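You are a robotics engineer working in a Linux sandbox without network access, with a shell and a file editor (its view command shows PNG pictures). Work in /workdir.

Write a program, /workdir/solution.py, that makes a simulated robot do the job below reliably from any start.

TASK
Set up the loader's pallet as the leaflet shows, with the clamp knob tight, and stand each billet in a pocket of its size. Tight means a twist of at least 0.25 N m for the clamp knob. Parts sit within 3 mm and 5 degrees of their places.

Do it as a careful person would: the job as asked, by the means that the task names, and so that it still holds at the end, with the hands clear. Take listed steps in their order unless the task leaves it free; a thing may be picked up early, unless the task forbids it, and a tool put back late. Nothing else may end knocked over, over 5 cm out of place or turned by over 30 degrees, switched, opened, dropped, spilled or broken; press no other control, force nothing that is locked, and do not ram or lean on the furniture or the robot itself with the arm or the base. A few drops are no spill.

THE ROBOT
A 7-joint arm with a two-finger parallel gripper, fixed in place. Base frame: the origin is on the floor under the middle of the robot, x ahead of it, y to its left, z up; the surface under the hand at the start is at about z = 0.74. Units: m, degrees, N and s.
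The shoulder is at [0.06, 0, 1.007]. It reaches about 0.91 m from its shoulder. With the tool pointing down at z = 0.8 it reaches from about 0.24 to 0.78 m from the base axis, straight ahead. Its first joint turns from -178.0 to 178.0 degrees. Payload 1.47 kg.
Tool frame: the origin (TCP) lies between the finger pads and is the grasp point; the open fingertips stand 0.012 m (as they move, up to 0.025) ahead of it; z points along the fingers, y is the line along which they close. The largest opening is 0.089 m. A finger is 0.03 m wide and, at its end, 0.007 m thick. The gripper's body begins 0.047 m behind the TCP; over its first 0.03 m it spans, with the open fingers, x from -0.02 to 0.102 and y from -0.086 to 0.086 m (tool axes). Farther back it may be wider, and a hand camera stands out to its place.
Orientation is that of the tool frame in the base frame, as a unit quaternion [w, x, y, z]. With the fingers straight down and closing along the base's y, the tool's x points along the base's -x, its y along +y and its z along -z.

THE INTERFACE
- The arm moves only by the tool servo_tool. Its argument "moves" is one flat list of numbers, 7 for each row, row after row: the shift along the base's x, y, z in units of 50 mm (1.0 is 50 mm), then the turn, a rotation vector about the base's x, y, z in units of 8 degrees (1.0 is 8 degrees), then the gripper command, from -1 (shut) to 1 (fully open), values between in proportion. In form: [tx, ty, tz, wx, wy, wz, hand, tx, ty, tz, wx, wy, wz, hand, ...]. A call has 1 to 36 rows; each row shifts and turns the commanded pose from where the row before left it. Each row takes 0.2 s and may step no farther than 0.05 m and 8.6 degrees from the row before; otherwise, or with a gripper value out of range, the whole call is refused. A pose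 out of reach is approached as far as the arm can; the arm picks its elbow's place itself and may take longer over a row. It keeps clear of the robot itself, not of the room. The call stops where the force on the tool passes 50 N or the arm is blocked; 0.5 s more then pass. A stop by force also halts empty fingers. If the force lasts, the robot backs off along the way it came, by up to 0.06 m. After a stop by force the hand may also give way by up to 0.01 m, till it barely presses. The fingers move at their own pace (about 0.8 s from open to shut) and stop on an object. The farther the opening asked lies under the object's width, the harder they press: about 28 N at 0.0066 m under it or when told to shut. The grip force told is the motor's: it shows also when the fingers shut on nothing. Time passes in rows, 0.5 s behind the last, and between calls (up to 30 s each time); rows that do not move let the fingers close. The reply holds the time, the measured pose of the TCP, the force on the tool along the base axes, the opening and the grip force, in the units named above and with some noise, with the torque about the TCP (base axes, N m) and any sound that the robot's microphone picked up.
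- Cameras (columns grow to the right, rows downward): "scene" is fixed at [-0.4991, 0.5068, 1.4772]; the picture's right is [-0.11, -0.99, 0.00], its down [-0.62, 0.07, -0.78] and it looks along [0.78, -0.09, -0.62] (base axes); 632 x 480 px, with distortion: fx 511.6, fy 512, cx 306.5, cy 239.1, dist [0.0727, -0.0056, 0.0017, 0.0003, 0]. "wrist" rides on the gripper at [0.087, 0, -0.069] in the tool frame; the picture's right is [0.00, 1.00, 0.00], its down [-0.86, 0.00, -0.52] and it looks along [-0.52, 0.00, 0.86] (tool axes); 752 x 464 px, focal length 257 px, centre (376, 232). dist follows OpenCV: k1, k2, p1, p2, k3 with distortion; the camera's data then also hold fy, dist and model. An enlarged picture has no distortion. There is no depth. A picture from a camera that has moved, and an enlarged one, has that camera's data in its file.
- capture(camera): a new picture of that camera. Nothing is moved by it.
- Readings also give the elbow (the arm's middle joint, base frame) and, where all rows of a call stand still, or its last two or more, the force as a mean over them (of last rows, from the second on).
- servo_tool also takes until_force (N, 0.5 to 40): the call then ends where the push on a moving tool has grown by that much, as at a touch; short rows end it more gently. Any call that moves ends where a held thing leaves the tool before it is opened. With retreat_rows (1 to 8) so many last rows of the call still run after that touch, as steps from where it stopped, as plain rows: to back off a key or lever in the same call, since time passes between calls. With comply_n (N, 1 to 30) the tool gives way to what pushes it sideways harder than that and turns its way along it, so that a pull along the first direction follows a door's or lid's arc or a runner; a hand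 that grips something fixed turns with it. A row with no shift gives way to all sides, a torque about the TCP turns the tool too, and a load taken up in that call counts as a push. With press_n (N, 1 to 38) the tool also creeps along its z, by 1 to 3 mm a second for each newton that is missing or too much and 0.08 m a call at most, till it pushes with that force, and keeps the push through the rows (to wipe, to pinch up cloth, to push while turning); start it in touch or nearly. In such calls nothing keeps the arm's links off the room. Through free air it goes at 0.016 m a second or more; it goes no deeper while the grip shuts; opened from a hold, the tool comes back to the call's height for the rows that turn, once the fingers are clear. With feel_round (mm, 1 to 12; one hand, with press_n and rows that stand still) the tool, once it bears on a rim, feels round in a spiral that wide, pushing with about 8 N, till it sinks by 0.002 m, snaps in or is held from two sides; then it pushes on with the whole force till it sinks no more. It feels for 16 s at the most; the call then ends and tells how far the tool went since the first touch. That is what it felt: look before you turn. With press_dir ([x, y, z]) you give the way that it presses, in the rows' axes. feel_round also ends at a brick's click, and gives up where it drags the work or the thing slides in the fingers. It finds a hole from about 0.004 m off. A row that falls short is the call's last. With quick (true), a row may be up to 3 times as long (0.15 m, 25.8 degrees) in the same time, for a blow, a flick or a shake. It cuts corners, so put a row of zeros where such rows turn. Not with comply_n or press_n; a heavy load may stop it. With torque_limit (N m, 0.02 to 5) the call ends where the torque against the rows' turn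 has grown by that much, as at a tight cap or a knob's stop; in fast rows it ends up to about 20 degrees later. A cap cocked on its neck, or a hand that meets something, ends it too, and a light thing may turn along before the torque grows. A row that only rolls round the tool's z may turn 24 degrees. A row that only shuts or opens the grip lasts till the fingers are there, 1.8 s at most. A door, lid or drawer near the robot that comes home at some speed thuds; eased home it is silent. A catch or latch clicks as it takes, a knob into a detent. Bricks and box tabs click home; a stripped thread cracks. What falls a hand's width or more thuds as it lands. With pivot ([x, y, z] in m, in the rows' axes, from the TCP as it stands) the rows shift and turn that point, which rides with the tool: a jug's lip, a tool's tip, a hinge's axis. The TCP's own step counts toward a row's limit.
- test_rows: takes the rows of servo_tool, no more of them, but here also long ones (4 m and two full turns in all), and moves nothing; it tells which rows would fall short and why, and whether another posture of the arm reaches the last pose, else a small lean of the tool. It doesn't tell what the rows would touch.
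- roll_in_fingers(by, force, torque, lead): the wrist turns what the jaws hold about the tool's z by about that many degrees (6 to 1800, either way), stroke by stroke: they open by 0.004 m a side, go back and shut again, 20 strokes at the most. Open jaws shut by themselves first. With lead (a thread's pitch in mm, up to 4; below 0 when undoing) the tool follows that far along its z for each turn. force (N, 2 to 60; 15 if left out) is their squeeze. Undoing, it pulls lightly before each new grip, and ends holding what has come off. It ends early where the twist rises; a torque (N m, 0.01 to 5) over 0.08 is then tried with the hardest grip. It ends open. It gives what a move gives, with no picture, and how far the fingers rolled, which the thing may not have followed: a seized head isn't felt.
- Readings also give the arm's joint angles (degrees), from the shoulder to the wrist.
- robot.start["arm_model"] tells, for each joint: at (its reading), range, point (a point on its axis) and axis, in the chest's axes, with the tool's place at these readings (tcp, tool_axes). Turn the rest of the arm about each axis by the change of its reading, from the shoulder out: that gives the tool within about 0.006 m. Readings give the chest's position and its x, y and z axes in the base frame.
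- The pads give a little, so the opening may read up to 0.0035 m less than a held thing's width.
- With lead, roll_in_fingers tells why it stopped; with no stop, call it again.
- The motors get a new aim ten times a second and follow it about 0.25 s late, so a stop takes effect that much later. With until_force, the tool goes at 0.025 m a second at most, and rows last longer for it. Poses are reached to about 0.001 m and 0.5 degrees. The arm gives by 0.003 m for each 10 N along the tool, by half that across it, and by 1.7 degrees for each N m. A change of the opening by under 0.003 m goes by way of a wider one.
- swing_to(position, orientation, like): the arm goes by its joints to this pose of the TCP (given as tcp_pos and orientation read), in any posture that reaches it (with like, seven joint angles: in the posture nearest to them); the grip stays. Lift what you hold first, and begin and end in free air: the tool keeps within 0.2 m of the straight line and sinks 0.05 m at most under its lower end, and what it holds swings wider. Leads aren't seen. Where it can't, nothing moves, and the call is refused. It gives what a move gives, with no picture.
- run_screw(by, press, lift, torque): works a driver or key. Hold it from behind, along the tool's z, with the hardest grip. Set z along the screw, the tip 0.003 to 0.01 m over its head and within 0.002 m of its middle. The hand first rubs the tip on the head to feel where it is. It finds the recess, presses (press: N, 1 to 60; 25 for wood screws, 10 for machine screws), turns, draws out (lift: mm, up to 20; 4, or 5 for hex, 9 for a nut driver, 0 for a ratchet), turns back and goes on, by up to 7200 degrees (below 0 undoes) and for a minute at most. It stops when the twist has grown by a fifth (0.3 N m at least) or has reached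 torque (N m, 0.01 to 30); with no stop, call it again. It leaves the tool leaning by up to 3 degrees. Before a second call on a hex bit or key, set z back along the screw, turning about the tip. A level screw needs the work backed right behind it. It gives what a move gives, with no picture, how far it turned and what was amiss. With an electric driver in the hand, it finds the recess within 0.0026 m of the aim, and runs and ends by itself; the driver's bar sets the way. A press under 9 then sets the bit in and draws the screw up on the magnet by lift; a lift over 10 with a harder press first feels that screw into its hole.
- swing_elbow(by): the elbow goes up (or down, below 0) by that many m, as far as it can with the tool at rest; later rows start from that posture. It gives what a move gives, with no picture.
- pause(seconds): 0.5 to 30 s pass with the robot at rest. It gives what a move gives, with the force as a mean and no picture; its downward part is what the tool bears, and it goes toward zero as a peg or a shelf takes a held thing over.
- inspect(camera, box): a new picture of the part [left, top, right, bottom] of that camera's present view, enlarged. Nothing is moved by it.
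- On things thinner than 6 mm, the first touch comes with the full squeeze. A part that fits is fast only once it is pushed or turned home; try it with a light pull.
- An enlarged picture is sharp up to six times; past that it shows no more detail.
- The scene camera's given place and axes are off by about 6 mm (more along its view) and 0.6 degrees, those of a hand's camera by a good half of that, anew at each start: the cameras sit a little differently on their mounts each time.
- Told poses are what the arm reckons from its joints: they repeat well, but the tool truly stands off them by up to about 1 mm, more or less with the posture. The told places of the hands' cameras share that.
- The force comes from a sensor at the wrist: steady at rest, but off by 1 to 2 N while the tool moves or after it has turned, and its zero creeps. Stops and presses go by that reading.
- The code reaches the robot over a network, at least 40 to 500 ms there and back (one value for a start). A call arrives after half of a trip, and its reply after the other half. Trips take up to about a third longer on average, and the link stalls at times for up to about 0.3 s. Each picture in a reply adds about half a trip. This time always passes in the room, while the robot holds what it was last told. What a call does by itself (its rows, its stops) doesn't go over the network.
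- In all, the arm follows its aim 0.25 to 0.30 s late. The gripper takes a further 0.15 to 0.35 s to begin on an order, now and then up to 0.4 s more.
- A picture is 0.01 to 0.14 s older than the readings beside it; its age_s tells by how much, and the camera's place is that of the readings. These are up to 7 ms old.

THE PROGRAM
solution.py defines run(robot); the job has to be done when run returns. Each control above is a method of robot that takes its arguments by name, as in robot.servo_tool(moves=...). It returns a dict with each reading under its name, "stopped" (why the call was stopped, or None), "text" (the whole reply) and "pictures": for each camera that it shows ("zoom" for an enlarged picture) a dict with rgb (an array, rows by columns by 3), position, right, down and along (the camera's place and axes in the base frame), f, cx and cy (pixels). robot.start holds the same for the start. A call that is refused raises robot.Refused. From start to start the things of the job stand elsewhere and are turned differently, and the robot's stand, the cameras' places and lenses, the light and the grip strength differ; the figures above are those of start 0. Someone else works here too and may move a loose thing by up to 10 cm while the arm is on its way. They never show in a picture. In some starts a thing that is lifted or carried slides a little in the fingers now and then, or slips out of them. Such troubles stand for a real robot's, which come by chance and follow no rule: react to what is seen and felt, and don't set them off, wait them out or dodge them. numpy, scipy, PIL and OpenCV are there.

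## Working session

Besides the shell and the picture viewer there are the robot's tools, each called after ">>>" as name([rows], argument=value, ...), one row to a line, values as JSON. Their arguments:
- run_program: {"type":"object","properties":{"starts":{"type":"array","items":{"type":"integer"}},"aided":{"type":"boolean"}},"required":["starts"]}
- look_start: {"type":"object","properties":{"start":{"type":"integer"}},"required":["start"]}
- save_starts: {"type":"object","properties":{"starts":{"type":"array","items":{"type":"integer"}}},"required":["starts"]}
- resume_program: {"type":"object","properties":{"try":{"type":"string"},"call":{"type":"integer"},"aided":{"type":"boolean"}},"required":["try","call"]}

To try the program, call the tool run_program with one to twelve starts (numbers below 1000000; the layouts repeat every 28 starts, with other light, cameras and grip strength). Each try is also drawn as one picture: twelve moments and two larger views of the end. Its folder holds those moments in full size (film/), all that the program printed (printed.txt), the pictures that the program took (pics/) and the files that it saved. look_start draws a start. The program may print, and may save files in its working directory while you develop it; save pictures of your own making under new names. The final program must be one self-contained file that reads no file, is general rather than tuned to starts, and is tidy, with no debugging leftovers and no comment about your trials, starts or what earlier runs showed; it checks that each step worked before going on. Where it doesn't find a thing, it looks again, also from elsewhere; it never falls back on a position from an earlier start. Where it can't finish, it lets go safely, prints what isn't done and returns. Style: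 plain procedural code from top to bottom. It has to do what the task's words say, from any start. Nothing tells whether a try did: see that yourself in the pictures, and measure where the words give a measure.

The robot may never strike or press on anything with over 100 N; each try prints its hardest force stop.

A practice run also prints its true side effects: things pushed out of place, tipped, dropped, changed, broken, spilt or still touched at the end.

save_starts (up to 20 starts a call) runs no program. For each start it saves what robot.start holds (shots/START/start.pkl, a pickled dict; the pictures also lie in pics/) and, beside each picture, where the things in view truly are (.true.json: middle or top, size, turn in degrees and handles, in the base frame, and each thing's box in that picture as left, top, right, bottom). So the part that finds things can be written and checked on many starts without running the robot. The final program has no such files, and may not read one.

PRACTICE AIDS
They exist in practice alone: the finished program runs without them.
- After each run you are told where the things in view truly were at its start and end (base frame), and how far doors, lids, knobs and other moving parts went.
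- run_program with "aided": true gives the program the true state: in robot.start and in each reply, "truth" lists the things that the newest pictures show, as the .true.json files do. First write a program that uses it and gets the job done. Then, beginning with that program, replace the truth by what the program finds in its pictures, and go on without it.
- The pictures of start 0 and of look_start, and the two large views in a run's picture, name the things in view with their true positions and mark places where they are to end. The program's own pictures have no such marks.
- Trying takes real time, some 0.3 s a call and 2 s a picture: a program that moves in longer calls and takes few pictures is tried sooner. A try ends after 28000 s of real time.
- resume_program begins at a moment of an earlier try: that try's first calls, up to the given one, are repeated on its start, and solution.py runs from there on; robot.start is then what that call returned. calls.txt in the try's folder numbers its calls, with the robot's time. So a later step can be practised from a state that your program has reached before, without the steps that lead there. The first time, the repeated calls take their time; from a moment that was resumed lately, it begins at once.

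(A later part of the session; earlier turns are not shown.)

```bash
cd /workdir; cat dev/s0_head.py dev/s1_pictures.py
```

```text
"""Set up the loader's pallet: posts, grid plate, clamp knob, steel billets, brass billets.

Things are found by fitting their known outlines to the edges in the pictures. The wrist
camera is first calibrated on the three yellow rings of the pallet base. Lengths are in
metres and angles in degrees; a pose is a pair (position, rotation matrix).
"""
import itertools

import cv2
import numpy as np
from scipy.optimize import least_squares
from scipy.spatial.transform import Rotation

MM = 0.001
UP = np.array([0.0, 0.0, 1.0])

# ---------------------------------------------------------------- the robot

SHOULDER = np.array([0.06, 0.0, 1.007])
NOMINAL_TABLE = 0.74
MAX_OPENING = 0.089
UPSIDE_DOWN = np.diag([1.0, -1.0, -1.0])
CAMERA_AT = np.array([0.087, 0.0, -0.070])
CAMERA_AXES = np.array([[0.0, 1.0, 0.0], [-0.8556, 0.0, -0.5176], [-0.5176, 0.0, 0.8556]])

# ---------------------------------------------------------------- the kit

# Round parts about their middle, in mm: solids (radius, from, to) and rims (radius, height).
ROUND = {
    "steel": {"solids": [(20, -21.3, 21.3), (18.8, -22.5, 22.5)],
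              "rims": [(18.8, 22.5), (20, 21.3), (20, -21.3), (18.8, -22.5)]},
    "brass": {"solids": [(15, -21.3, 21.3), (13.8, -22.5, 22.5)],
              "rims": [(13.8, 22.5), (15, 21.3), (15, -21.3), (13.8, -22.5)]},
    "post": {"solids": [(9, -9, 9), (5, -17, 17), (4, -18, 18)],
             "rims": [(4, 18), (5, 17), (9, 9), (9, -9), (5, -17), (4, -18)]},
    "knob": {"solids": [(19.3, -4, 10.5), (10, -11, 11)],
             "rims": [(19.3, 10.5), (19.3, -4), (6, 11), (10, -11)]},
}
COUNT = {"post": 3, "knob": 1, "steel": 4, "brass": 4}
# The stretch of each part's axis along which the fingers can hold it, in mm, and its weight in N.
GRIP = {"post": (-9, 9), "plate": (5, 25), "knob": (-4, 10), "steel": (-21, 21), "brass": (-21, 21)}
WEIGHT = {"post": 0.5, "plate": 4.0, "knob": 0.5, "steel": 4.3, "brass": 2.6}

# The base about the middle of its top; the plate about the middle of its underside.
BASE_SIZE = np.array([330, 156, 16.6]) * MM
BUSHES = np.array([[-139, 0, 0], [139, 45, 0], [139, -45, 0]]) * MM
RING_RADII = (9.55 * MM, 12.65 * MM)
STUD_TOP = 58.4 * MM
PLATE_SIZE = np.array([302, 130, 5]) * MM
PLATE_SEAT = 18 * MM
HUB_RADIUS = 14.5 * MM
HUB_TOP = 25 * MM
THREAD_START = 9 * MM
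THREAD_PITCH = 1.25
POCKET_SIDE = {"steel": 41.6 * MM, "brass": 31.6 * MM}
POCKETS = {kind: np.array([[x, y, 0] for x in (-48, 48, -103, 103)]) * MM
           for kind, y in (("steel", 33), ("brass", -36))}
HOLDER_SIZE = np.array([118, 31, 20]) * MM
LEAFLET_SIZE = np.array([420, 134, 265]) * MM

# Everything learnt during one run: the last reading, the camera's mount, the things' places.
S = {}


# ---------------------------------------------------------------- geometry

def turn(vector):
    """Rotation matrices for rotation vectors in degrees."""
    return Rotation.from_rotvec(vector, degrees=True).as_matrix()


def turn_z(angle):
    return turn(np.multiply.outer(angle, UP))


def turn_of(matrix):
    return Rotation.from_matrix(matrix).as_rotvec(degrees=True)


def heading(vector):
    return np.degrees(np.arctan2(vector[..., 1], vector[..., 0]))


def wrap(angle):
    return (angle + 180) % 360 - 180


def unit(vector):
    return vector / np.maximum(np.linalg.norm(vector, axis=-1, keepdims=True), 1e-9)


def flat_distance(a, b):
    return np.linalg.norm((a - b)[..., :2], axis=-1)


def angle_between(a, b):
    return np.degrees(np.arccos(np.clip(np.sum(a * b, axis=-1), -1, 1)))


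def shortest_turn(a, b):
    """The smallest rotation vector that takes direction a to direction b."""
    return unit(np.cross(a, b)) * angle_between(a, b)[..., None]


def to_world(pose, points):
    return pose[0] + np.asarray(points) @ pose[1].T


def to_local(pose, points):
    return (np.asarray(points) - pose[0]) @ pose[1]


def compose(a, b):
    return to_world(a, b[0]), a[1] @ b[1]


def inverse(pose):
    return -pose[0] @ pose[1], pose[1].T


def shifted(pose, shift):
    return pose[0] + shift, pose[1]


def box_corners(low, high):
    return np.array(list(itertools.product(*zip(low, high))), float)


def radius_of(kind):
    return HUB_RADIUS if kind == "plate" else ROUND[kind]["solids"][0][0] * MM


def half_length(kind):
    """How far a standing part's origin is above what it stands on."""
    return 0.0 if kind == "plate" else ROUND[kind]["solids"][-1][2] * MM


def tip_length(opening):
    """How far the fingertips stand ahead of the TCP; they swing forward as they close."""
    return np.sqrt(0.055 ** 2 - ((opening - 0.018) / 2) ** 2) - 0.030


def hand_pieces(opening):
    """The hand as convex pieces, each given by eight corners in the tool frame."""
    tip, pad = tip_length(opening), opening / 2
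    # Distance behind the tip, thickness beyond the pad and half width of a finger.
    levels = np.array([(0, 7, 15), (37, 13, 15), (58, 41, 16), (85, 43, 16)]) * MM
    pieces = [np.array([(x * half, side * (pad + y * thick), tip - back)
                        for x in (-1, 1) for y in (0, 1) for back, thick, half in levels[k:k + 2]])
              for side in (-1, 1) for k in range(3)]
    pieces.append(box_corners((-0.021, -0.055, -0.077), (0.021, 0.055, -0.047)))
    pieces.append(box_corners((-0.036, -0.056, -0.160), (0.036, 0.056, -0.077)))
    pieces.append(box_corners((-0.066, -0.020, -0.160), (-0.036, 0.020, -0.085)))
    pieces.append(box_corners((0.036, -0.023, -0.135), (0.106, 0.023, -0.058)))
    pieces.append(box_corners((-0.050, -0.050, -0.300), (0.050, 0.050, -0.160)))
    return pieces


# ---------------------------------------------------------------- pictures

def make_view(picture, opening=None):
    """A picture without distortion and its camera. A wrist view also knows the opening."""
    rgb = np.ascontiguousarray(picture["rgb"], np.uint8)
    f, cx, cy = picture["f"], picture["cx"] - 0.5, picture["cy"] - 0.5
    if picture.get("dist") is not None:
        lens = np.array([[f, 0, cx], [0, picture.get("fy", f), cy], [0, 0, 1]])
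        plain = np.array([[f, 0, cx], [0, f, cy], [0, 0, 1]])
        rgb = cv2.undistort(rgb, lens, np.array(picture["dist"], float), None, plain)
    left, _, right = np.linalg.svd(np.array([picture[k] for k in ("right", "down", "along")]).T)
    view = {"log": np.log(rgb.astype(np.float32) + 14), "f": f, "centre": np.array([cx, cy]),
            "told": (np.array(picture["position"], float), left @ right),
            "opening": opening, "fields": {}}
    mount_view(view)
    return view


def mount_view(view):
    """Correct a wrist view for the camera's mount and mark the pixels the hand leaves free."""
    view["camera"] = view["told"]
    view["free"] = np.ones(view["log"].shape[:2], np.float32)
    if view["opening"] is not None:
        view["camera"] = compose(view["told"], S["mount"])
        tool = compose(view["told"], inverse((CAMERA_AT, CAMERA_AXES.T)))
        for piece in hand_pieces(view["opening"])[:7]:
            paint(view["free"], view, to_world(tool, piece), 0)


def project(view, points):
    """Pixels of points in space; points behind the camera land far outside the picture."""
    local = to_local(view["camera"], points)
    depth = local[..., 2:]
    return np.where(depth > 0.005, view["centre"] + view["f"] * local[..., :2] / np.maximum(depth, 0.005), -1e4)


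def paint(image, view, points, value):
    """Fill the outline that a convex body has in the view."""
    ahead = to_local(view["camera"], points)[:, 2] > 0.005
    if ahead.sum() >= 3:
        pixels = np.clip(project(view, points[ahead]), -2e4, 2e4).astype(np.int32)
        cv2.fillConvexPoly(image, cv2.convexHull(pixels), value)


def sample(image, pixels):
    """The image's values at the pixels, zero outside."""
    flat = pixels.reshape(-1, 2).astype(np.float32)
    block = np.resize(flat, (len(flat) // 1024 + 1, 1024, 2))
    values = cv2.remap(image, block, None, cv2.INTER_LINEAR)
    return values.reshape(-1, *image.shape[2:])[:len(flat)].reshape(pixels.shape[:-1] + image.shape[2:])


def plane_grid(middle, half, step):
    """A level square grid of points; rows run along y."""
    line = np.arange(-round(half / step), round(half / step) + 1) * step
    x, y = np.meshgrid(line, line)
    return middle + np.dstack([x, y, 0 * x])


def thin_edges(view):
    """One-pixel edges, with the doubled angle of their normal as a two-channel image."""
    log = view["log"]
    bright = log.mean(axis=2)
    channels = np.dstack([bright, 0.9 * (log[..., 0] - log[..., 2]), log[..., 1] - bright])
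    channels = cv2.GaussianBlur(channels, (0, 0), 0.7 if view["f"] < 400 else 1.1)
    gx = cv2.Sobel(channels, cv2.CV_32F, 1, 0, scale=0.125)
    gy = cv2.Sobel(channels, cv2.CV_32F, 0, 1, scale=0.125)
    cos2, sin2 = (gx * gx - gy * gy).sum(axis=2), 2 * (gx * gy).sum(axis=2)
    strength, angle = np.hypot(cos2, sin2) ** 0.5, np.arctan2(sin2, cos2) / 2
    floor = max(3.0 * np.percentile(strength, 40), 0.004)
    dx, dy = (np.clip(strength / floor * 100 * part(angle), -3e4, 3e4).astype(np.int16)
              for part in (np.cos, np.sin))
    edges = cv2.Canny(dx, dy, 100, 170, L2gradient=True) > 0
    weight = edges * np.minimum(strength / floor / 2.2, 1)
    return np.dstack([weight * np.cos(2 * angle), weight * np.sin(2 * angle)]).astype(np.float32)


def edge_field(view, blur):
    """The thin edges spread over about that many pixels; a clean edge keeps a peak of one."""
    level = int(np.clip(round(2 * np.log2(blur)), 0, 10))
    if level not in view["fields"]:
        if "edges" not in view:
            view["edges"] = thin_edges(view)
        sigma = 2 ** (level / 2)
        field = cv2.GaussianBlur(view["edges"], (0, 0), sigma) * np.float32(2.5 * sigma)
        view["fields"][level] = field / np.maximum(np.linalg.norm(field, axis=2, keepdims=True), 1)
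    return view["fields"][level]


# ---------------------------------------------------------------- outlines and fitting

def circle(radius, middle=(0, 0), count=16):
    angles = np.arange(count) * 2 * np.pi / count
    return np.array(middle[:2]) + radius * np.column_stack([np.cos(angles), np.sin(angles)])


def rectangle(size, middle=(0, 0), bevel=0.0):
    x, y = size[0] / 2, size[1] / 2
    corners = [(x, y - bevel), (x - bevel, y), (bevel - x, y), (-x, y - bevel)]
    return np.array(middle[:2]) + np.vstack([corners, np.negative(corners)])


def prism_edges(prisms):
    """Points, tangents, lengths and the two face normals along the edges of (polygon, bottom, top).

    Material lies to the left of a polygon. With one height None, only the other face counts.
    """
    rows = []
    for polygon, bottom, top in prisms:
        walled = bottom is not None and top is not None
        for a, b in zip(polygon, np.roll(polygon, -1, axis=0)):
            length = np.linalg.norm(b - a)
            count, along = int(np.ceil(length / (9 * MM))), unit(b - a)
            rows += [[*(a + (b - a) * (k + 0.5) / count), height, *along, 0, length / count,
                      walled * along[1], walled * -along[0], 0, 0, 0, facing]
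                     for k in range(count) for height, facing in ((top, 1), (bottom, -1)) if height is not None]
    rows = np.array(rows)
    return rows[:, :3], rows[:, 3:6], rows[:, 6], (rows[:, 7:10], rows[:, 10:])


FLAT = {
    "plate": prism_edges(
        [(rectangle(PLATE_SIZE, bevel=6 * MM), 0, PLATE_SIZE[2]), (circle(HUB_RADIUS), None, HUB_TOP)]
        + [(rectangle([POCKET_SIDE[kind]] * 2, at)[::-1], 0, PLATE_SIZE[2])
           for kind in POCKETS for at in POCKETS[kind]]
        + [(circle(5.3 * MM, at, 8)[::-1], None, PLATE_SIZE[2]) for at in BUSHES]),
    "holder": prism_edges(
        [(rectangle(HOLDER_SIZE, bevel=4 * MM), 0, HOLDER_SIZE[2])]
        + [(circle(5.4 * MM, (x * MM, 0), 10), None, HOLDER_SIZE[2]) for x in (-41, 0, 41)]),
    "lobes": prism_edges(
        [(circle(MM, count=60) * (19 + np.cos(np.arange(60) * np.pi / 3))[:, None], -4 * MM, 10.5 * MM),
         (circle(6.1 * MM, count=20), None, 11.2 * MM), (circle(10 * MM, count=24), -11 * MM, None)]),
    "ring": prism_edges([(circle(radius, count=32), None, 0) for radius in RING_RADII]),
    "rings": prism_edges([(circle(radius, at, 32), None, 0) for radius in RING_RADII for at in BUSHES]),
}


def round_outline(kind, eyes):
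    """Rims and side lines of a round part, and which of them show, for eyes in its frame."""
    model, eyes = ROUND[kind], eyes[:, None] / MM
    away, toward = np.linalg.norm(eyes[..., :2], axis=-1), np.arctan2(eyes[..., 1], eyes[..., 0])
    angles, rows = [], []
    for radius, height in model["rims"]:
        count = int(8 + radius)
        angles.append(toward + (np.arange(count) + 0.5) * 2 * np.pi / count)
        rows += [(radius, height, 2 * np.pi * radius / count, 0)] * count
    for radius, low, high in model["solids"][:max(1, len(model["solids"]) - 1)]:
        count = int((high - low) / 4)
        for side in (-1, 1):
            angles.append(toward + side * np.arccos(np.minimum(radius / (away + 1e-6), 1)) + np.zeros(count))
            rows += [(radius, low + (k + 0.5) * (high - low) / count, (high - low) / count, 1)
                     for k in range(count)]
    cos, sin = np.cos(np.hstack(angles)), np.sin(np.hstack(angles))
    radii, heights, lengths, side_line = np.array(rows).T
    points = np.dstack([radii * cos, radii * sin, heights + 0 * cos])
    tangents = np.dstack([-sin * (1 - side_line), cos * (1 - side_line), side_line + 0 * cos])
    shown = (side_line == 0) | (away > radii)
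    ray = eyes - points
    nearest = -(points[..., :2] * ray[..., :2]).sum(-1) / ((ray[..., :2] ** 2).sum(-1) + 1e-9)
    rise = np.where(np.abs(ray[..., 2]) < 1e-6, 1e-6, ray[..., 2])
    for radius, low, high in model["solids"]:
        enter, leave = (low + 0.1 - heights) / rise, (high - 0.1 - heights) / rise
        first, last = np.maximum(np.minimum(enter, leave), 0), np.maximum(enter, leave)
        inside = points[..., :2] + np.clip(nearest, first, last)[..., None] * ray[..., :2]
        shown &= (last <= first) | ((inside ** 2).sum(-1) > (radius - 0.2) ** 2)
    return points * MM, tangents, shown * lengths


def outline_match(view, kind, positions, rotations, tolerance, held=False):
    """For each pose: how well the outline lies on edges, and what share of it is in sight."""
    eye, axes = view["camera"]
    eyes = np.einsum("ni,nij->nj", eye - positions, rotations)
    if kind in ROUND:
        points, tangents, weights = round_outline(kind, eyes)
    else:
        points, tangents, lengths, faces = FLAT[kind]
        weights = lengths * np.any([eyes @ normals.T > (points * normals).sum(-1) for normals in faces], axis=0)
    to_camera = rotations.transpose(0, 2, 1) @ axes
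    points = points @ to_camera + ((positions - eye) @ axes)[:, None]
    tangents = tangents @ to_camera
    plane = points[..., :2] / np.maximum(points[..., 2:], 0.005)
    du, dv = np.moveaxis(tangents[..., :2] - plane * tangents[..., 2:], -1, 0)
    squared = du * du + dv * dv + 1e-9
    pixels = view["centre"] + view["f"] * plane
    field = sample(edge_field(view, tolerance * view["f"] / max(np.median(points[:, 0, 2]), 0.05)), pixels)
    match = (field[..., 0] * (dv * dv - du * du) - field[..., 1] * 2 * du * dv) / squared
    weights = weights * np.sqrt(squared) * (points[..., 2] > 0.005)
    seen = weights * sample(np.ones_like(view["free"]) if held else view["free"], pixels)
    return (np.maximum(match, 0) * seen).sum(1) / (seen.sum(1) + 1e-9), seen.sum(1) / (weights.sum(1) + 1e-9)


def joint_match(views, kind, positions, rotations, tolerance, held=False):
    """The match over several views, each counting by how much of the outline it shows."""
    match, share = np.stack([outline_match(view, kind, positions, rotations, tolerance, held)
                             for view in views], axis=1)
    return (match * share).sum(0) / np.maximum(share.sum(0), 0.5)


def fit(views, kind, pose, spread, frame=np.eye(3), held=False, finest=0.25 * MM):
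    """The pose near a guess whose outline fits the views best, and its match.

    spread holds the doubt in three shifts (mm) and three turns along the axes of frame.
    """
    random = np.random.default_rng(0)
    spread = np.array(spread, float) * [MM, MM, MM, 1, 1, 1]
    mean, mixer = np.zeros(6), np.diag(spread)
    coarsest = max(spread[:3].max() / 2.5, finest)
    for step, tolerance in enumerate(np.geomspace(coarsest, finest, 7).tolist() + [finest] * 4):
        tries = mean + random.standard_normal((60 * np.count_nonzero(spread) * (1 if step else 3), 6)) @ mixer
        tries = np.clip(np.vstack([mean, tries]), -3.5 * spread, 3.5 * spread)
        positions = pose[0] + tries[:, :3] @ frame.T
        rotations = turn(tries[:, 3:] @ frame.T) @ pose[1]
        match = joint_match(views, kind, positions, rotations, tolerance, held)
        best = np.argsort(-match)[:8 * np.count_nonzero(spread)]
        mean = tries[best[:len(best) // 2]].mean(axis=0)
        _, sizes, directions = np.linalg.svd(tries[best] - mean, full_matrices=False)
        mixer = 1.35 * sizes[:, None] * directions / np.sqrt(len(best))
    return (positions[best[0]], rotations[best[0]]), float(match[best[0]])
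```

```bash
cd /workdir; cat dev/s2_find.py dev/s3_parts.py
```

```text
# ---------------------------------------------------------------- finding the large things

def ring_response(view, grid):
    """How much each point of a level grid looks like the middle of a yellow ring."""
    step = grid[0, 1, 0] - grid[0, 0, 0]
    log = sample(view["log"], project(view, grid))
    yellow = np.minimum(log[..., 0], log[..., 1]) - log[..., 2]
    radius = np.linalg.norm(plane_grid(np.zeros(3), 19 * MM, step), axis=-1)
    zones = [(radius > RING_RADII[0]) & (radius < RING_RADII[1]), radius < 7.5 * MM,
             (radius > 15 * MM) & (radius < 19 * MM)]
    ring, inner, outer = (cv2.filter2D(yellow, -1, (zone / zone.sum()).astype(np.float32)) for zone in zones)
    return ring - np.maximum(inner, outer)


def find_base(view):
    """The base's pose from its three yellow rings on a cool grey slab, or None."""
    grid = plane_grid(np.array([0.2, 0, NOMINAL_TABLE + BASE_SIZE[2]]), 0.9, 1.5 * MM)
    response = ring_response(view, grid)
    peaks = (response == cv2.dilate(response, np.ones((15, 15)))) & (response > 0.02)
    order = np.argsort(-response[peaks])[:400]
    points, strengths = grid[peaks][order], response[peaks][order]
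    cool = view["log"][..., 2] - view["log"][..., 0]
    inner, outer = (prism_edges([(rectangle(BASE_SIZE + margin, bevel=0.02), None, 0)])[0]
                    for margin in (-16 * MM, 40 * MM))
    apart = flat_distance(points[:, None], points)
    best, best_score = None, 0.002
    for i, j in np.argwhere(np.abs(apart - flat_distance(BUSHES[1], BUSHES[2])) < 7 * MM):
        for k in np.flatnonzero(np.abs(apart[[i, j]] - flat_distance(BUSHES[0], BUSHES[1])).max(axis=0) < 15 * MM):
            trio = points[[k, i, j]]
            rotation = turn_z(heading(trio[1:].mean(axis=0) - trio[0]))
            pose = trio.mean(axis=0) - rotation @ BUSHES.mean(axis=0), rotation
            if flat_distance(to_world(pose, BUSHES), trio).max() < 9 * MM:
                slab, around = (sample(cool, project(view, to_world(pose, line))) for line in (inner, outer))
                score = strengths[[k, i, j]].min() * (np.percentile(slab, 30) - np.percentile(around, 60))
                if score > best_score:
                    best, best_score = pose, score
    return best


def find_ring(view, guess, doubt):
    """The middle of the yellow ring near a guess, or None where it does not show whole."""
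    grid = plane_grid(guess, doubt + 19 * MM, 0.5 * MM)
    response = ring_response(view, grid) * (flat_distance(grid, guess) < doubt)
    middle = grid.reshape(-1, 3)[response.argmax()]
    rim = middle + np.column_stack([circle(16 * MM), np.zeros(16)])
    if response.max() < 0.12 or sample(view["free"], project(view, rim)).min() < 0.5:
        return None
    pose, match = fit([view], "ring", (middle, np.eye(3)), (0.6, 0.6, 0, 0, 0, 0))
    return pose[0] if match > 0.4 else None


def find_plate(views, height):
    """The rough pose of the blue plate lying at about that height, or None."""
    step = 4 * MM
    grid = plane_grid(np.array([0.3, 0.1, height + PLATE_SIZE[2]]), 0.95, step)
    blue, seen = np.zeros((2, *grid.shape[:2]), np.float32)
    for view in views:
        pixels = project(view, grid)
        log, free = sample(view["log"], pixels), sample(view["free"], pixels)
        blue += free * np.clip((log[..., 2] - log[..., 0] - 0.35) / 0.35, 0, 1)
        seen += free
    blue /= np.maximum(seen, 1)
    best, best_score = None, 0.25
    for yaw in range(0, 360, 4):
        local = plane_grid(np.zeros(3), 0.19, step) @ turn_z(yaw)
        beyond = (np.abs(local[..., :2]) - PLATE_SIZE[:2] / 2).max(axis=-1)
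        solid = beyond < 0
        for kind in POCKETS:
            for pocket in POCKETS[kind]:
                solid &= np.abs(local - pocket).max(axis=-1) > POCKET_SIDE[kind] / 2
        empty = ~solid & (beyond < 15 * MM)
        score = cv2.filter2D(blue, -1, (solid / solid.sum() - empty / empty.sum()).astype(np.float32))
        if score.max() > best_score:
            best_score = score.max()
            best = grid.reshape(-1, 3)[score.argmax()] - PLATE_SIZE[2] * UP, turn_z(yaw)
    return best


def leaflet_points(across, up):
    """Points of the leaning sheet about the middle of its lower edge; both run from 0 to 1."""
    return np.stack([across - 0.5, up, up], axis=-1) * LEAFLET_SIZE


def find_leaflet(views):
    """The pose of the white sheet behind the base: light inside its border, darker outside."""
    run = np.linspace(0.04, 0.96, 10)
    borders = []
    for inset in (4 * MM, -8 * MM):
        a, b = np.full(10, inset / 0.42), np.full(10, inset / 0.297)
        borders.append(leaflet_points(np.r_[run, run, a, 1 - a], np.r_[b, 1 - b, run, run]))
    best = np.array([0, 0.2, 0])
    for step, counts in (((12 * MM, 8 * MM, 3), (20, 16, 9)), ((3 * MM, 2 * MM, 0.75), (5, 5, 5))):
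        tries = best + np.array(list(itertools.product(*(range(-n, n + 1) for n in counts)))) * step
        positions = to_world(S["base"], np.column_stack([tries[:, :2], np.full(len(tries), -BASE_SIZE[2])]))
        rotations = turn_z(tries[:, 2]) @ S["base"][1]
        score = 0
        for view in views:
            white = view["log"].min(axis=2)
            inner, outer = (project(view, positions[:, None] + border @ rotations.transpose(0, 2, 1))
                            for border in borders)
            seen = sample(view["free"], inner) * sample(view["free"], outer)
            score += (np.clip(sample(white, inner) - sample(white, outer), -0.1, 0.35) * seen).sum(axis=1)
        best = tries[score.argmax()]
    return positions[score.argmax()], rotations[score.argmax()]


# ---------------------------------------------------------------- finding the small parts

def support_height(points, radius=1.0):
    """The height of the surface on which something of that radius stands at each point."""
    heights = np.full(points.shape[:-1], S["table"])
    slabs = [(S["base"], BASE_SIZE, 0), (S["holder"], HOLDER_SIZE, HOLDER_SIZE[2])]
    slabs += [(part["pose"], PLATE_SIZE, PLATE_SIZE[2]) for part in parts_of("plate")]
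    for pose, size, top in slabs:
        if pose is None:
            continue
        local = to_local(pose, points)[..., :2]
        over = (np.abs(local) < size[:2] / 2).all(axis=-1)
        for kind in POCKETS if size is PLATE_SIZE else []:
            for pocket in POCKETS[kind]:
                play = POCKET_SIDE[kind] / 2 - radius
                over &= (play < 0) | (np.abs(local - pocket[:2]).max(axis=-1) > play + 2.5 * MM)
        heights = np.where(over, np.maximum(heights, pose[0][2] + top), heights)
    return heights


def parts_of(kind):
    return [part for part in S["parts"] if part["kind"] == kind]


def loose_parts():
    return [part for part in S["parts"] if "step" not in part]


def missing_kinds():
    return [kind for kind in COUNT if len(parts_of(kind)) < COUNT[kind]]


def unexplained_edges(view):
    """The density of edges in the view that no known thing accounts for; straight lines count little."""
    edge_field(view, 1)
    left = view["free"].copy()
    lines = [(S["base"], prism_edges([(rectangle(BASE_SIZE, bevel=9 * MM), -BASE_SIZE[2], 0)]))]
    lines += [(S["holder"], FLAT["holder"])] * (S["holder"] is not None)
    lines += [(part["pose"], FLAT["plate"]) for part in parts_of("plate")]
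    for pose, (points, tangents, lengths, _) in lines:
        ends = [project(view, to_world(pose, points + side * tangents * lengths[:, None])) for side in (-0.5, 0.5)]
        cv2.polylines(left, np.clip(np.stack(ends, axis=1), -2e4, 2e4).astype(np.int32), False, 0, 4)
    bodies = [to_world(S["base"], bush + box_corners((-0.014, -0.014, 0), (0.014, 0.014, 0))) for bush in BUSHES]
    bodies.append(to_world(S["base"], box_corners((-0.007, -0.007, 0), (0.007, 0.007, STUD_TOP + 3 * MM))))
    bodies += [to_world(part["pose"], 1.15 * part_points(part["kind"])) for part in S["parts"] if part["kind"] in ROUND]
    if S["holder"] is not None:
        bodies += [to_world(S["holder"], box_corners((x, -0.012, 0), (x + 0.02, 0.012, 0.005))) for x in (-0.08, 0.06)]
    if S["leaflet"] is not None:
        corners = leaflet_points(np.array([-0.02, 1.02, -0.02, 1.02]), np.array([-0.02, -0.02, 1.02, 1.02]))
        bodies.append(to_world(S["leaflet"], corners))
    for body in bodies:
        paint(left, view, body, 0)
    edges = view["edges"] * left[..., None]
    spread = cv2.GaussianBlur(np.dstack([edges, np.linalg.norm(edges, axis=2)]), (0, 0), 9) * np.float32(2.5 * 9)
    return spread[..., 2] - 0.8 * np.linalg.norm(spread[..., :2], axis=2)


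def cluttered_spots(views, full):
    """Spots on the bench with unexplained edges in most views, the most cluttered first."""
    spots = plane_grid(np.zeros(3), 0.7, 4 * MM).reshape(-1, 3)
    spots = to_world(S["bench"], spots[np.abs(spots[:, 1]) < 0.36])
    spots[:, 2] = support_height(spots) + 14 * MM
    busy, seen = np.zeros((2, len(spots)))
    for view in views:
        pixels = project(view, spots)
        free = sample(view["free"], pixels) * (np.linalg.norm(spots - view["camera"][0], axis=1) < 0.55)
        busy += free * np.minimum(sample(unexplained_edges(view), pixels) / full, 1)
        seen += free
    busy /= seen + 0.6
    return spots[np.argsort(-busy)[:min((busy * full > 0.1).sum(), 12000)]]


def resting_turns(kind, lying):
    """The ways a part can stand or lie; only the knob's two ends differ."""
    if lying:
        return turn_z(np.arange(0, 360 if kind == "knob" else 180, 15)) @ turn([0, 90, 0])
    return np.array([np.eye(3), UPSIDE_DOWN][:1 + (kind == "knob")])


def resting_poses(kind, lying, spots):
    positions, rotations = spots.copy(), resting_turns(kind, lying)
    positions[:, 2] = (support_height(spots) + radius_of(kind) if lying
                       else support_height(spots, radius_of(kind)) + half_length(kind))
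    return np.repeat(positions, len(rotations), axis=0), np.tile(rotations, (len(positions), 1, 1))


def nearby_match(views, kind, positions, rotations, tolerance, count):
    """The match of each pose in those few views that see it from nearest."""
    remoteness = np.array([np.linalg.norm(positions - view["camera"][0], axis=1)
                           + 9 * (1 - sample(view["free"], project(view, positions))) for view in views])
    used = (remoteness.argsort(axis=0).argsort(axis=0) < count) & (remoteness < 0.6)
    total, shares = np.zeros((2, len(positions)))
    for view, wanted in zip(views, used):
        for chunk in np.array_split(np.flatnonzero(wanted), wanted.sum() // 1500 + 1):
            if len(chunk):
                match, share = outline_match(view, kind, positions[chunk], rotations[chunk], tolerance)
                total[chunk] += match * share
                shares[chunk] += share
    return total / np.maximum(shares, min(count, 1.5))


def candidates(views, kind, lying, spots):
    """The likeliest few poses of a part among the spots, each with its match."""
    positions, rotations = resting_poses(kind, lying, spots)
    match = nearby_match(views, kind, positions, rotations, 2 * MM, 1)
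    keep = np.argsort(-match)[:1200]
    positions, rotations = positions[keep], rotations[keep]
    match = nearby_match(views, kind, positions, rotations, 1.6 * MM, 4)
    found = []
    while len(found) < COUNT[kind] + 4 and match.max(initial=0) > 0.2:
        best = match.argmax()
        match[flat_distance(positions, positions[best]) < 14 * MM] = 0
        tries = np.array(list(itertools.product(range(-2, 3), range(-2, 3), (-6, 0, 6) if lying else (0,))))
        near = positions[best] + tries * (MM, MM, 0), turn_z(tries[:, 2]) @ rotations[best]
        fine = nearby_match(views, kind, *near, MM, 4)
        found.append({"kind": kind, "pose": (near[0][fine.argmax()], near[1][fine.argmax()]), "match": fine.max()})
    return found


def upright(part):
    return part["pose"][1][2, 2] > np.cos(np.radians(25))


def fit_part(views, kind, pose, spread, frame=np.eye(3), held=False):
    """Like fit, for close views; these show the knob's lobes, whose turn has to be found too."""
    if kind != "knob":
        return fit(views, kind, pose, spread, frame, held)
    spread = np.hypot(spread, np.r_[0, 0, 0, 4 * (np.abs(pose[1][:, 2] @ frame) > 0.3)])
    return max((fit(views, "lobes", (pose[0], pose[1] @ turn_z(yaw)), spread, frame, held)
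                for yaw in (0, 12, 24)), key=lambda result: result[1])


def fit_resting(views, part, doubt):
    """A part's pose and match, shifted and turned on what it rests on."""
    yaw_doubt = 0.7 if part["kind"] == "plate" else 2.5 * (abs(part["pose"][1][2, 2]) < 0.99)
    return fit_part(views, part["kind"], part["pose"], doubt * np.array([1, 1, 0, 0, 0, yaw_doubt]))


def fit_leaning(views, part):
    """A part's pose and match with no assumption on what it rests on; it takes several views."""
    pose, flat = part["pose"], part["kind"] == "plate"
    for spread in ((8, 8, 10, 6, 4, 4), (2, 2, 2, 1, 1, 1)) if flat else ((5, 5, 5, 14, 14, 0), (1.5, 1.5, 1.5, 4, 4, 0)):
        pose, match = fit_part(views, part["kind"], pose, spread, pose[1])
    if pose[1][2, 2] < 0 and part["kind"] not in ("plate", "knob"):
        pose = pose[0], pose[1] @ UPSIDE_DOWN
    return pose, match


def looks_right(views, part):
    """Whether a part has its colour: only brass is much yellower than the bench."""
    points = to_world(part["pose"], 0.5 * part_points(part["kind"]))
    warmth = []
    for view in views:
        pixels = project(view, points)
        seen = sample(view["free"], pixels) > 0.9
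        warmth += list((sample(view["log"], pixels[seen]) @ (1, 0, -1))) if seen.any() else []
    return bool(warmth) and (np.median(warmth) > S["warmth"] + 0.25) == (part["kind"] == "brass")


def overlap(a, b):
    inner = to_world(a["pose"], 0.8 * part_points(a["kind"]))
    return distance_to(solids_of(b["kind"], b["pose"]), np.vstack([inner, a["pose"][0]])).min() < 0


def accept_parts(views, pool, least):
    """Take the best matches for the parts that are missing into the known ones."""
    for part in sorted(pool, key=lambda part: -part["match"]):
        on_fitting = flat_distance(to_world(S["base"], np.vstack([BUSHES, np.zeros(3)])), part["pose"][0]).min() < 10 * MM
        if (part["match"] > least + 0.1 * on_fitting and part["kind"] in missing_kinds() and looks_right(views, part)
                and not any(overlap(part, other) for other in S["parts"])):
            S["parts"].append(part)


def find_standing_parts(views):
    spots = cluttered_spots(views, 0.2)
    if len(spots):
        accept_parts(views, [part for kind in missing_kinds() for part in candidates(views, kind, False, spots)], 0.48)


def suspect_spots(views, count):
    """The places most worth a close look."""
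    spots, suspects = cluttered_spots(views, 0.5), []
    while len(spots) and len(suspects) < count:
        suspects.append(spots[0])
        spots = spots[flat_distance(spots, spots[0]) > 35 * MM]
    return suspects


def find_holder(views):
    """The post holder, which is screwed to the bench in front of the base."""
    tries = plane_grid(np.array([0, -0.16, 0]), 0.2, 4 * MM).reshape(-1, 3)
    positions = to_world(S["bench"], tries[np.abs(tries[:, 1] + 0.16) < 0.06])
    match = nearby_match(views, "holder", positions, np.tile(S["base"][1], (len(positions), 1, 1)), 2 * MM, 2)
    pose, match = fit(views, "holder", (positions[match.argmax()], S["base"][1]), (2, 2, 0, 0, 0, 1))
    return pose if match > 0.35 else None


def bench_warmth(views):
    """How much redder than blue the bare bench shows."""
    around = to_world(S["bench"], prism_edges([(rectangle(BASE_SIZE + 0.06), None, 0)])[0])
    pixels = [project(view, around) for view in views]
    return np.median(np.hstack([sample(view["log"], at)[sample(view["free"], at) > 0.9] @ (1, 0, -1)
                                for view, at in zip(views, pixels)]))
```

```bash
cd /workdir; cat dev/s4_motion.py dev/s5_survey.py
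```

```text
# ---------------------------------------------------------------- clearance and reach

def solid_box(pose, low, high):
    low, high = np.array(low), np.array(high)
    return to_world(pose, (low + high) / 2), pose[1], (high - low) / 2


def solid_cylinder(pose, radius, low, high):
    return to_world(pose, (low + high) / 2 * UP), pose[1], np.array([radius, (high - low) / 2])


def solids_of(kind, pose):
    if kind == "plate":
        return [solid_box(pose, PLATE_SIZE * (-0.5, -0.5, 0), PLATE_SIZE * (0.5, 0.5, 1)),
                solid_cylinder(pose, HUB_RADIUS, 0, HUB_TOP)]
    return [solid_cylinder(pose, *np.multiply(solid, MM)) for solid in ROUND[kind]["solids"]]


def obstacles(without=None):
    """Boxes and cylinders for all that is known to be on the bench, but for one part."""
    solids = [solid_box(S["base"], BASE_SIZE * (-0.5, -0.5, -1), BASE_SIZE * (0.5, 0.5, 0)),
              solid_cylinder(S["base"], 4 * MM, 0, STUD_TOP)]
    if S["leaflet"] is not None:
        width, run, height = LEAFLET_SIZE
        sheet = compose(S["leaflet"], (np.zeros(3), turn([np.degrees(np.arctan2(height, run)), 0, 0])))
        half = width / 2 + 8 * MM
        solids += [solid_box(sheet, (-half, -8 * MM, -0.04), (half, np.hypot(run, height) + 8 * MM, 8 * MM)),
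                   solid_box(S["leaflet"], (-half, run / 2, 0), (half, 0.2, height / 2))]
    if S["holder"] is not None:
        solids += [solid_box(S["holder"], HOLDER_SIZE * (-0.5, -0.5, 0), HOLDER_SIZE * (0.5, 0.5, 1)),
                   solid_box(S["holder"], (-0.079, -0.012, 0), (0.079, 0.012, 0.003)),
                   solid_box(S["holder"], (-0.074, -0.005, 0), (0.074, 0.005, 0.007))]
    for part in S["parts"]:
        if part is not without:
            solids += solids_of(part["kind"], part["pose"])
    return solids


def distance_to(solids, points):
    """The distance of each point from the nearest solid, below zero inside."""
    nearest = np.full(points.shape[:-1], 1.0)
    low, high = points.reshape(-1, 3).min(axis=0), points.reshape(-1, 3).max(axis=0)
    for middle, rotation, half in solids:
        if np.linalg.norm(middle - np.clip(middle, low, high)) > np.linalg.norm(half) + 0.05:
            continue
        local = np.abs((points - middle) @ rotation)
        if len(half) == 2:
            local = np.stack([np.hypot(local[..., 0], local[..., 1]), local[..., 2]], axis=-1)
        local -= half
        nearest = np.minimum(nearest, np.linalg.norm(np.maximum(local, 0), axis=-1) + np.minimum(local.max(axis=-1), 0))
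    return nearest


def skin(corners, step):
    """Points on the faces of a piece with eight corners."""
    corners = corners.reshape(2, 2, 2, 3)
    counts = [int(np.linalg.norm(np.diff(corners, axis=k), axis=-1).max() / step) + 2 for k in range(3)]
    shares = np.array(list(itertools.product(*(np.linspace(0, 1, n) for n in counts))))
    shares = shares[((shares == 0) | (shares == 1)).any(axis=1)]
    a, b, c = (np.column_stack([1 - shares[:, k], shares[:, k]]) for k in range(3))
    return np.einsum("ni,nj,nk,ijkl->nl", a, b, c, corners)


def hand_points(opening):
    steps = np.array([8, 14, 20] * 2 + [25, 30, 30, 25, 45]) * MM
    return np.vstack([skin(piece, step) for piece, step in zip(hand_pieces(opening), steps)])


def part_points(kind):
    if kind == "plate":
        return skin(box_corners(PLATE_SIZE * (-0.5, -0.5, 0), PLATE_SIZE * (0.5, 0.5, 1)), 12 * MM)
    return np.vstack([np.column_stack([circle(radius), np.full(16, z)]) * MM
                      for radius, low, high in ROUND[kind]["solids"] for z in (low, (low + high) / 2, high)])


def clearances(poses, points, solids):
    """For each tool pose, how near its points come to the solids or to the bench."""
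    cloud = np.array([to_world(pose, points) for pose in poses])
    return np.minimum(distance_to(solids, cloud), cloud[..., 2] - S["table"]).min(axis=1)


def tool_pose(position, roll, outward=0.0, sideways=0.0):
    """A tool pose by its stance: at zero roll the camera faces away from the robot."""
    rotation = turn_z(heading(position - SHOULDER)) @ turn([sideways, -outward, 0]) @ turn_z(roll)
    return position, rotation @ UPSIDE_DOWN


def stance(pose):
    """Roll, outward lean and sideways lean of tool poses."""
    rotation = turn_z(-heading(pose[0] - SHOULDER)) @ pose[1] @ UPSIDE_DOWN
    lean = shortest_turn(UP, rotation[..., 2])
    return np.array([heading((turn(-lean) @ rotation)[..., 0]), -lean[..., 1], lean[..., 0]])


def stretch(pose):
    """The distance from shoulder to wrist that tool poses need; the straight arm has 0.649."""
    axis = pose[1][..., 2]
    flange = pose[0] - 0.247 * axis - SHOULDER
    outward = unit(flange * (1, 1, 0)) + 0.4 * UP
    across = outward - axis * np.sum(outward * axis, axis=-1, keepdims=True)
    return np.linalg.norm(flange - 0.076 * unit(across), axis=-1)


def within_reach(pose):
    return (stretch(pose) > 0.2) & (stretch(pose) < 0.638) & (np.abs(stance(pose)[0]) < 160)


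# ---------------------------------------------------------------- moving

def log(*words):  #D
    print(f"[{S.get('calls', 0)} {S['reading']['t']:.0f}]", *[f"{w:.2f}" if isinstance(w, float) else w for w in words], file=open("log.txt", "a"))  #D
#D
#D
def call(name, **arguments):
    """Use a control of the robot and keep its readings."""
    reply = getattr(S["robot"], name)(**arguments)
    if "tcp_pos" in reply:
        S["reading"] = reply
        extra = reply["text"].split("chest axes")[-1].split("\n")[1:]  #D
        extra = [e for e in extra if "changed by as much" not in e and not e.startswith(("fingers rolled", "strokes"))] + [e for e in reply["text"].split("\n") if "sound" in e or "heard" in e]  #D
        if extra and name != "test_rows": log("  !", name, extra)  #D
    S["calls"] = S.get("calls", 0) + 1  #D
    if "truth" in reply: S["truth"] = reply["truth"]  #D
    return reply


def tool():
    w, x, y, z = S["reading"]["orientation"]
    return np.array(S["reading"]["tcp_pos"]), Rotation.from_quat([x, y, z, w]).as_matrix()


def between(start, end, shares):
    """Poses on a straight line; the roll never passes the end of the last joint."""
    first, last = stance(start), stance(end)
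    return [tool_pose(start[0] + share * (end[0] - start[0]), *(first + share * (last - first)))
            for share in shares]


def rows_through(poses):
    return np.array([[*(b[0] - a[0]) / 0.05, *turn_of(b[1] @ a[1].T) / 8, 2 * S["grip"] / MAX_OPENING - 1]
                     for a, b in zip(poses, poses[1:])])


def rows_along(waypoints, pace):
    """Rows through the waypoints, easing in and out of each leg; pace 1 is the fastest."""
    rows = []
    for start, end in zip(waypoints, waypoints[1:]):
        count = max(1, int(np.linalg.norm(end[0] - start[0]) / 0.05 / pace))
        while True:
            steps = np.minimum(np.minimum(np.arange(count), np.arange(count)[::-1]) * 0.35 + 0.35, 1)
            leg = rows_through(between(start, end, np.r_[0, np.cumsum(steps) / steps.sum()]))
            if np.linalg.norm(leg[:, :3], axis=1).max() <= 0.98 * pace and np.linalg.norm(leg[:, 3:6], axis=1).max() <= 1.05:
                break
            count += 1
        rows += leg.tolist()
    return rows


def rest_rows(count):
    return [[0.0] * 6 + [2 * S["grip"] / MAX_OPENING - 1]] * count


def send(rows, **options):
    """Run rows; False if a call was stopped."""
    for first in range(0, len(rows), 36):
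        if call("servo_tool", moves=np.ravel(rows[first:first + 36]).tolist(), **options)["stopped"]:
            return False
    return True


def arrived(goal, within=3 * MM):
    position, rotation = tool()
    return np.linalg.norm(position - goal[0]) < within and np.linalg.norm(turn_of(rotation @ goal[1].T)) < 1.5


def move(*waypoints, pace=1.0, **options):
    """Go straight through the waypoints and come to rest; False if the arm did not get there."""
    done = send(rows_along([tool(), *waypoints], pace) + rest_rows(1), **options) and arrived(waypoints[-1])
    if not done: log("  MOVE SHORT", (tool()[0] - waypoints[-1][0]) * 1000, turn_of(tool()[1] @ waypoints[-1][1].T), stance(waypoints[-1]), stretch(waypoints[-1]), S["reading"]["joint angles"], S["reading"]["stopped"])  #D
    return done


def set_grip(opening):
    S["grip"] = float(np.clip(opening, 0, MAX_OPENING))
    send(rest_rows(1))


def reachable(waypoints):
    """Ask the robot whether it can go through the waypoints from where it is."""
    poses = [tool()]
    for end in waypoints:
        poses += between(poses[-1], end, np.linspace(0, 1, 2 + int(np.abs(stance(end) - stance(poses[-1])).max() / 45))[1:])
    try:
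        reply = call("test_rows", moves=rows_through(poses).ravel().tolist())
        if "would fall short" in reply: log("  UNREACHABLE", stance(waypoints[-1]), stretch(waypoints[-1]), reply["text"][:300])  #D
        return "would fall short" not in reply
    except S["robot"].Refused:
        return True


def swing(goal):
    """Go to a high pose by the joints, into the plain posture with the elbow up."""
    x, y, z, w = Rotation.from_matrix(goal[1]).as_quat()
    like = [float(heading(goal[0] - SHOULDER)), 0, 0, 100, 0, 70, -float(stance(goal)[0])]
    try:
        call("swing_to", position=goal[0].tolist(), orientation=[w, x, y, z], like=like)
    except S["robot"].Refused:
        return False
    return arrived(goal)


def route(goal):
    """Waypoints to the goal that keep the hand, and what it holds, clear of everything."""
    start, solids = tool(), obstacles(S["held"])
    points = hand_points(max(S["reading"]["opening"], S["grip"]))
    if S["held"] is not None:
        # A held part may slide down in the fingers on the way.
        load = to_world(S["in_hand"], part_points(S["held"]["kind"]))
        points = np.vstack([points, load, load + (0, 0, 12 * MM)])
    wanted = min(12 * MM, clearances([start, goal], points, solids).min() - 2 * MM)
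    best, best_room = [goal], -np.inf
    for rise, inward in ((None, 0), (0, 0), (0.015, 0), (0.03, 0), (0.045, 0), (0.08, 0),
                         (0, 0.06), (0.04, 0.12), (0.1, 0.15), (0.18, 0.15)):
        way = [goal]
        if rise is not None:
            height = max(start[0][2], goal[0][2]) + rise
            over = [shifted(pose, (height - pose[0][2]) * UP) for pose in (start, goal)]
            middle = between(*over, [0.5])[0]
            middle = shifted(middle, inward * unit((SHOULDER - middle[0]) * (1, 1, 0)))
            way = [over[0]] + [middle] * (inward > 0) + [over[1], goal]
        poses = [pose for a, b in zip([start] + way, way) for pose in between(a, b, np.linspace(0, 1, 30))]
        room = clearances(poses, points, solids).min() - sum(not 0.19 < stretch(pose) < 0.645 for pose in poses)
        if room >= wanted:
            return way
        if room > best_room:
            best, best_room = way, room
    return best


def raise_elbow():
    """The elbow drifts sideways as the hand rolls; put it back on top."""
    if abs(to_local((SHOULDER, turn_z(heading(tool()[0] - SHOULDER))), S["reading"]["elbow"])[1]) > 0.06:
        call("swing_elbow", by=0.1)
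        log("  elbow", S["reading"]["joint angles"])  #D


def home():
    """A high pose between the robot and the pallet."""
    return tool_pose(SHOULDER + 0.45 * unit((S["base"][0] - SHOULDER) * (1, 1, 0)) + 0.06 * UP, 0, 20)


def go_home():
    move(*route(home()))
    swing(home())
    log("  HOME", S["reading"]["joint angles"])  #D


def travel(goal, pace=1.0):
    """Go to a pose in free air; False if the arm did not get there."""
    # After a steep lean the wrist may have flipped over, which leaves the hand little roll.
    if S["held"] is None and abs(S["reading"]["joint angles"][4]) > 90:
        go_home()
    if S["held"] is None:
        raise_elbow()
    return move(*route(goal), pace=pace)


# ---------------------------------------------------------------- looking

def look():
    reply = call("capture", camera="wrist")
    return make_view(reply["pictures"]["wrist"], S["reading"]["opening"])


def look_closely(point, size):
    """An enlarged wrist picture, about that large around a point."""
    picture = S["first"]["wrist"]
    height, width = picture["rgb"].shape[:2]
    local = to_local(compose(compose(tool(), (CAMERA_AT, CAMERA_AXES.T)), S["mount"]), point)
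    scale = picture["f"] / max(local[2], 0.03)
    half = np.clip(size / 2 * scale / height, 1 / 12, 1 / 2) * np.array([width, height])
    middle = np.clip((picture["cx"], picture["cy"]) + local[:2] * scale, half, (width, height) - half)
    reply = call("inspect", camera="wrist", box=[int(edge) for edge in np.r_[middle - half, middle + half]])
    return make_view(reply["pictures"]["zoom"], S["reading"]["opening"])


def viewpoint(target, distance, roll, outward):
    """The tool pose that aims the camera at a target, leaning out further if reach needs it."""
    for lean in np.arange(outward, 60, 4):
        rotation = tool_pose(target, roll, lean)[1]
        pose = target - rotation @ (CAMERA_AT + distance * CAMERA_AXES[2]), rotation
        if stretch(pose) < 0.625:
            break
    return pose


# ---------------------------------------------------------------- getting to know the bench

STATIONS = [(-0.36, 0), (-0.14, -0.12), (0.14, -0.12), (0.38, -0.1), (0.38, 0.12), (0.14, 0.08)]


def bench_frame():
    """The frame on the bench under the base, with y pointing away from the robot."""
    middle, rotation = S["base"]
    if rotation[:, 1] @ (middle - SHOULDER) < 0:
        rotation = rotation @ turn_z(180)
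    return middle - BASE_SIZE[2] * UP, rotation


def rough_views():
    """Pictures to find the base in: the first ones, enlarged ones, then a sweep of the hand."""
    yield make_view(S["first"]["scene"])
    height, width = S["first"]["scene"]["rgb"].shape[:2]
    for x, y in ((1, 1), (0, 1), (2, 1), (1, 0), (1, 2)):
        box = [x * width // 4, y * height // 4, (x + 2) * width // 4, (y + 2) * height // 4]
        yield make_view(call("inspect", camera="scene", box=box)["pictures"]["zoom"])
    for direction in (30, 60, 0, 90, -30, -60):
        if swing(tool_pose(SHOULDER + turn_z(direction) @ (0.45, 0, 0.12), 0, 31)):
            yield look()


def calibrate(views):
    """Fit the camera's mount and the base's pose to the rings; the misfit that is left."""
    prior = np.array([5 * MM] * 3 + [0.6] * 3)
    for doubt in (14 * MM, 3 * MM):
        sightings = []
        for view in views:
            for bush in BUSHES:
                ring = find_ring(view, to_world(S["base"], bush), doubt)
                if ring is not None:
                    sightings.append((view["told"], unit(to_local(view["camera"], ring)), bush))
        if len(sightings) < 9:
            return np.inf

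        def misfit(x):
            mount, base = (x[:3], turn(x[3:6])), (x[6:9], turn_z(x[9]))
            errors = [np.cross(to_local(compose(told, mount), to_world(base, bush)), ray)
                      for told, ray, bush in sightings]
            return np.r_[np.ravel(errors) / (0.2 * MM), x[:6] / prior]

        first = np.r_[S["mount"][0], turn_of(S["mount"][1]), S["base"][0], heading(S["base"][1][:, 0])]
        result = least_squares(misfit, first, loss="soft_l1", x_scale=np.r_[prior, prior[:4]])
        S["mount"] = result.x[:3], turn(result.x[3:6])
        S["base"] = result.x[6:9], turn_z(result.x[9])
        S["table"] = S["base"][0][2] - BASE_SIZE[2]
        for view in views:
            mount_view(view)
    return np.percentile(np.abs(result.fun[:-6]), 80) * 0.2 * MM


def circle_base(rolls):
    """Pictures of the base from several sides."""
    return [look() for roll in rolls if travel(viewpoint(S["base"][0], 0.29, roll, 0))]


def sweep_bench(stations):
    """Pictures straight down over the stations, which are given in the bench's frame."""
    views = []
    for x, y in stations:
        offset = (to_world(S["bench"], (x, y, 0)) - SHOULDER) * (1, 1, 0)
        target = SHOULDER + unit(offset) * np.clip(np.linalg.norm(offset), 0.36, 0.72)
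        target[2] = S["table"]
        if travel(viewpoint(target, 0.33, 0, 26)):
            views.append(look())
    return views


def examine(spot):
    """Look closely from two sides round a spot for a missing part, standing, lying or leaning."""
    views = [look_closely(spot, 0.12) for roll in (-40, 40) if travel(viewpoint(spot, 0.2, roll, 0))]
    spots = plane_grid(spot, 0.036, 3 * MM).reshape(-1, 3)
    pool = []
    for kind in missing_kinds() if views else []:
        found = [part for lying in (False, True) for part in candidates(views, kind, lying, spots)
                 if not any(overlap(part, other) for other in S["parts"])]
        found = sorted(found, key=lambda part: -part["match"])[:4]
        found += [{"kind": kind, "pose": above(seat_of(step), height * MM)} for step in open_steps()
                  for height in (range(0, 10, 2) if kind == "knob" else [0])
                  if STEPS[step][0] == kind and flat_distance(seat_of(step)[0], spot) < 0.04]
        for part in found:
            part["pose"], part["match"] = fit_resting(views, part, 2)
        found.sort(key=lambda part: -part["match"])
        for part in found[:3] if found and 0.22 < found[0]["match"] < 0.55 else []:
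            pose, match = fit_leaning(views, part)
            if match > part["match"] + 0.12:
                part.update(pose=pose, match=match)
        pool += found
    accept_parts(views, pool, 0.45)
    log("examine", to_local(S["bench"], spot) * 1000, [(p["kind"], round(p["match"], 2), round(p["pose"][1][2, 2], 1)) for p in pool], missing_kinds())  #D


def locate_plate(views):
    """Add the plate to the known parts: flat on the bench, or else resting on something."""
    best = {"match": 0.4}
    for height, leaning in ((0, False), (0.01, True), (0.03, True), (0.05, True)):
        plate = {"kind": "plate", "pose": find_plate(views, S["table"] + height)}
        if plate["pose"] is None:
            continue
        nearest = sorted(views, key=lambda view: flat_distance(view["camera"][0], plate["pose"][0]))[:4]
        plate["pose"], plate["match"] = fit_leaning(nearest, plate) if leaning else fit_resting(nearest, plate, 4)
        log("plate", height, plate["match"], to_local(S["bench"], plate["pose"][0]) * 1000, angle_between(plate["pose"][1][:, 2], UP))  #D
        if plate["match"] > best["match"] + 0.05 * leaning:
            best = plate
        if best["match"] > 0.62:
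            break
    S["parts"] += [best] * ("pose" in best)


def find_loose_parts(views, patience):
    """Add the missing parts that the views show, with close looks at so many doubtful spots."""
    if views and not parts_of("plate"):
        locate_plate(views)
    if views and missing_kinds():
        find_standing_parts(views)
    for spot in suspect_spots(views, patience) if views and missing_kinds() else []:
        if missing_kinds():
            examine(spot)
    log("parts", " ".join(f"{p['kind']}{p['match']:.2f}" for p in loose_parts()), "missing", missing_kinds())  #D


def all_found():
    return bool(parts_of("plate")) and not missing_kinds()


def search(near):
    """Find parts that are not where they were: in a seat, round the last place, then all over."""
    set_grip(MAX_OPENING)
    for step in open_steps():
        if STEPS[step][0] in missing_kinds() and flat_distance(seat_of(step)[0], near) < 0.02:
            examine(seat_of(step)[0])
    u, v, _ = to_local(S["bench"], near)
    for stations, patience in (([(u - 0.05, v - 0.03), (u + 0.05, v - 0.03), (u, v + 0.05)], 3),
                               (STATIONS + [(0, 0), (0.5, 0), (-0.5, 0)], 10)):
        if not all_found():
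            find_loose_parts(sweep_bench(stations), patience)


def survey():
    """Find the base, calibrate the camera on it and find everything else; False without a base."""
    for view in rough_views():
        S["base"] = find_base(view)
        if S["base"] is None:
            continue
        S["leaflet"] = find_leaflet([make_view(S["first"]["scene"])])
        swing(home())
        travel(viewpoint(S["base"][0], 0.33, 0, 26))
        views = [look()]
        S["base"] = find_base(views[0])
        if S["base"] is None:
            continue
        S["bench"] = bench_frame()
        views += circle_base([75, 150, -75, -150]) + sweep_bench(STATIONS)
        if calibrate(views) < MM:
            S["bench"] = bench_frame()
            S["leaflet"] = find_leaflet(views)
            S["warmth"] = bench_warmth(views)
            S["holder"] = find_holder(views)
            log("calibrated", S["mount"][0] * 1000, turn_of(S["mount"][1]), S["base"][0] * 1000, heading(S["base"][1][:, 0]))  #D
            find_loose_parts(views, 6)
            return True
    return False
```

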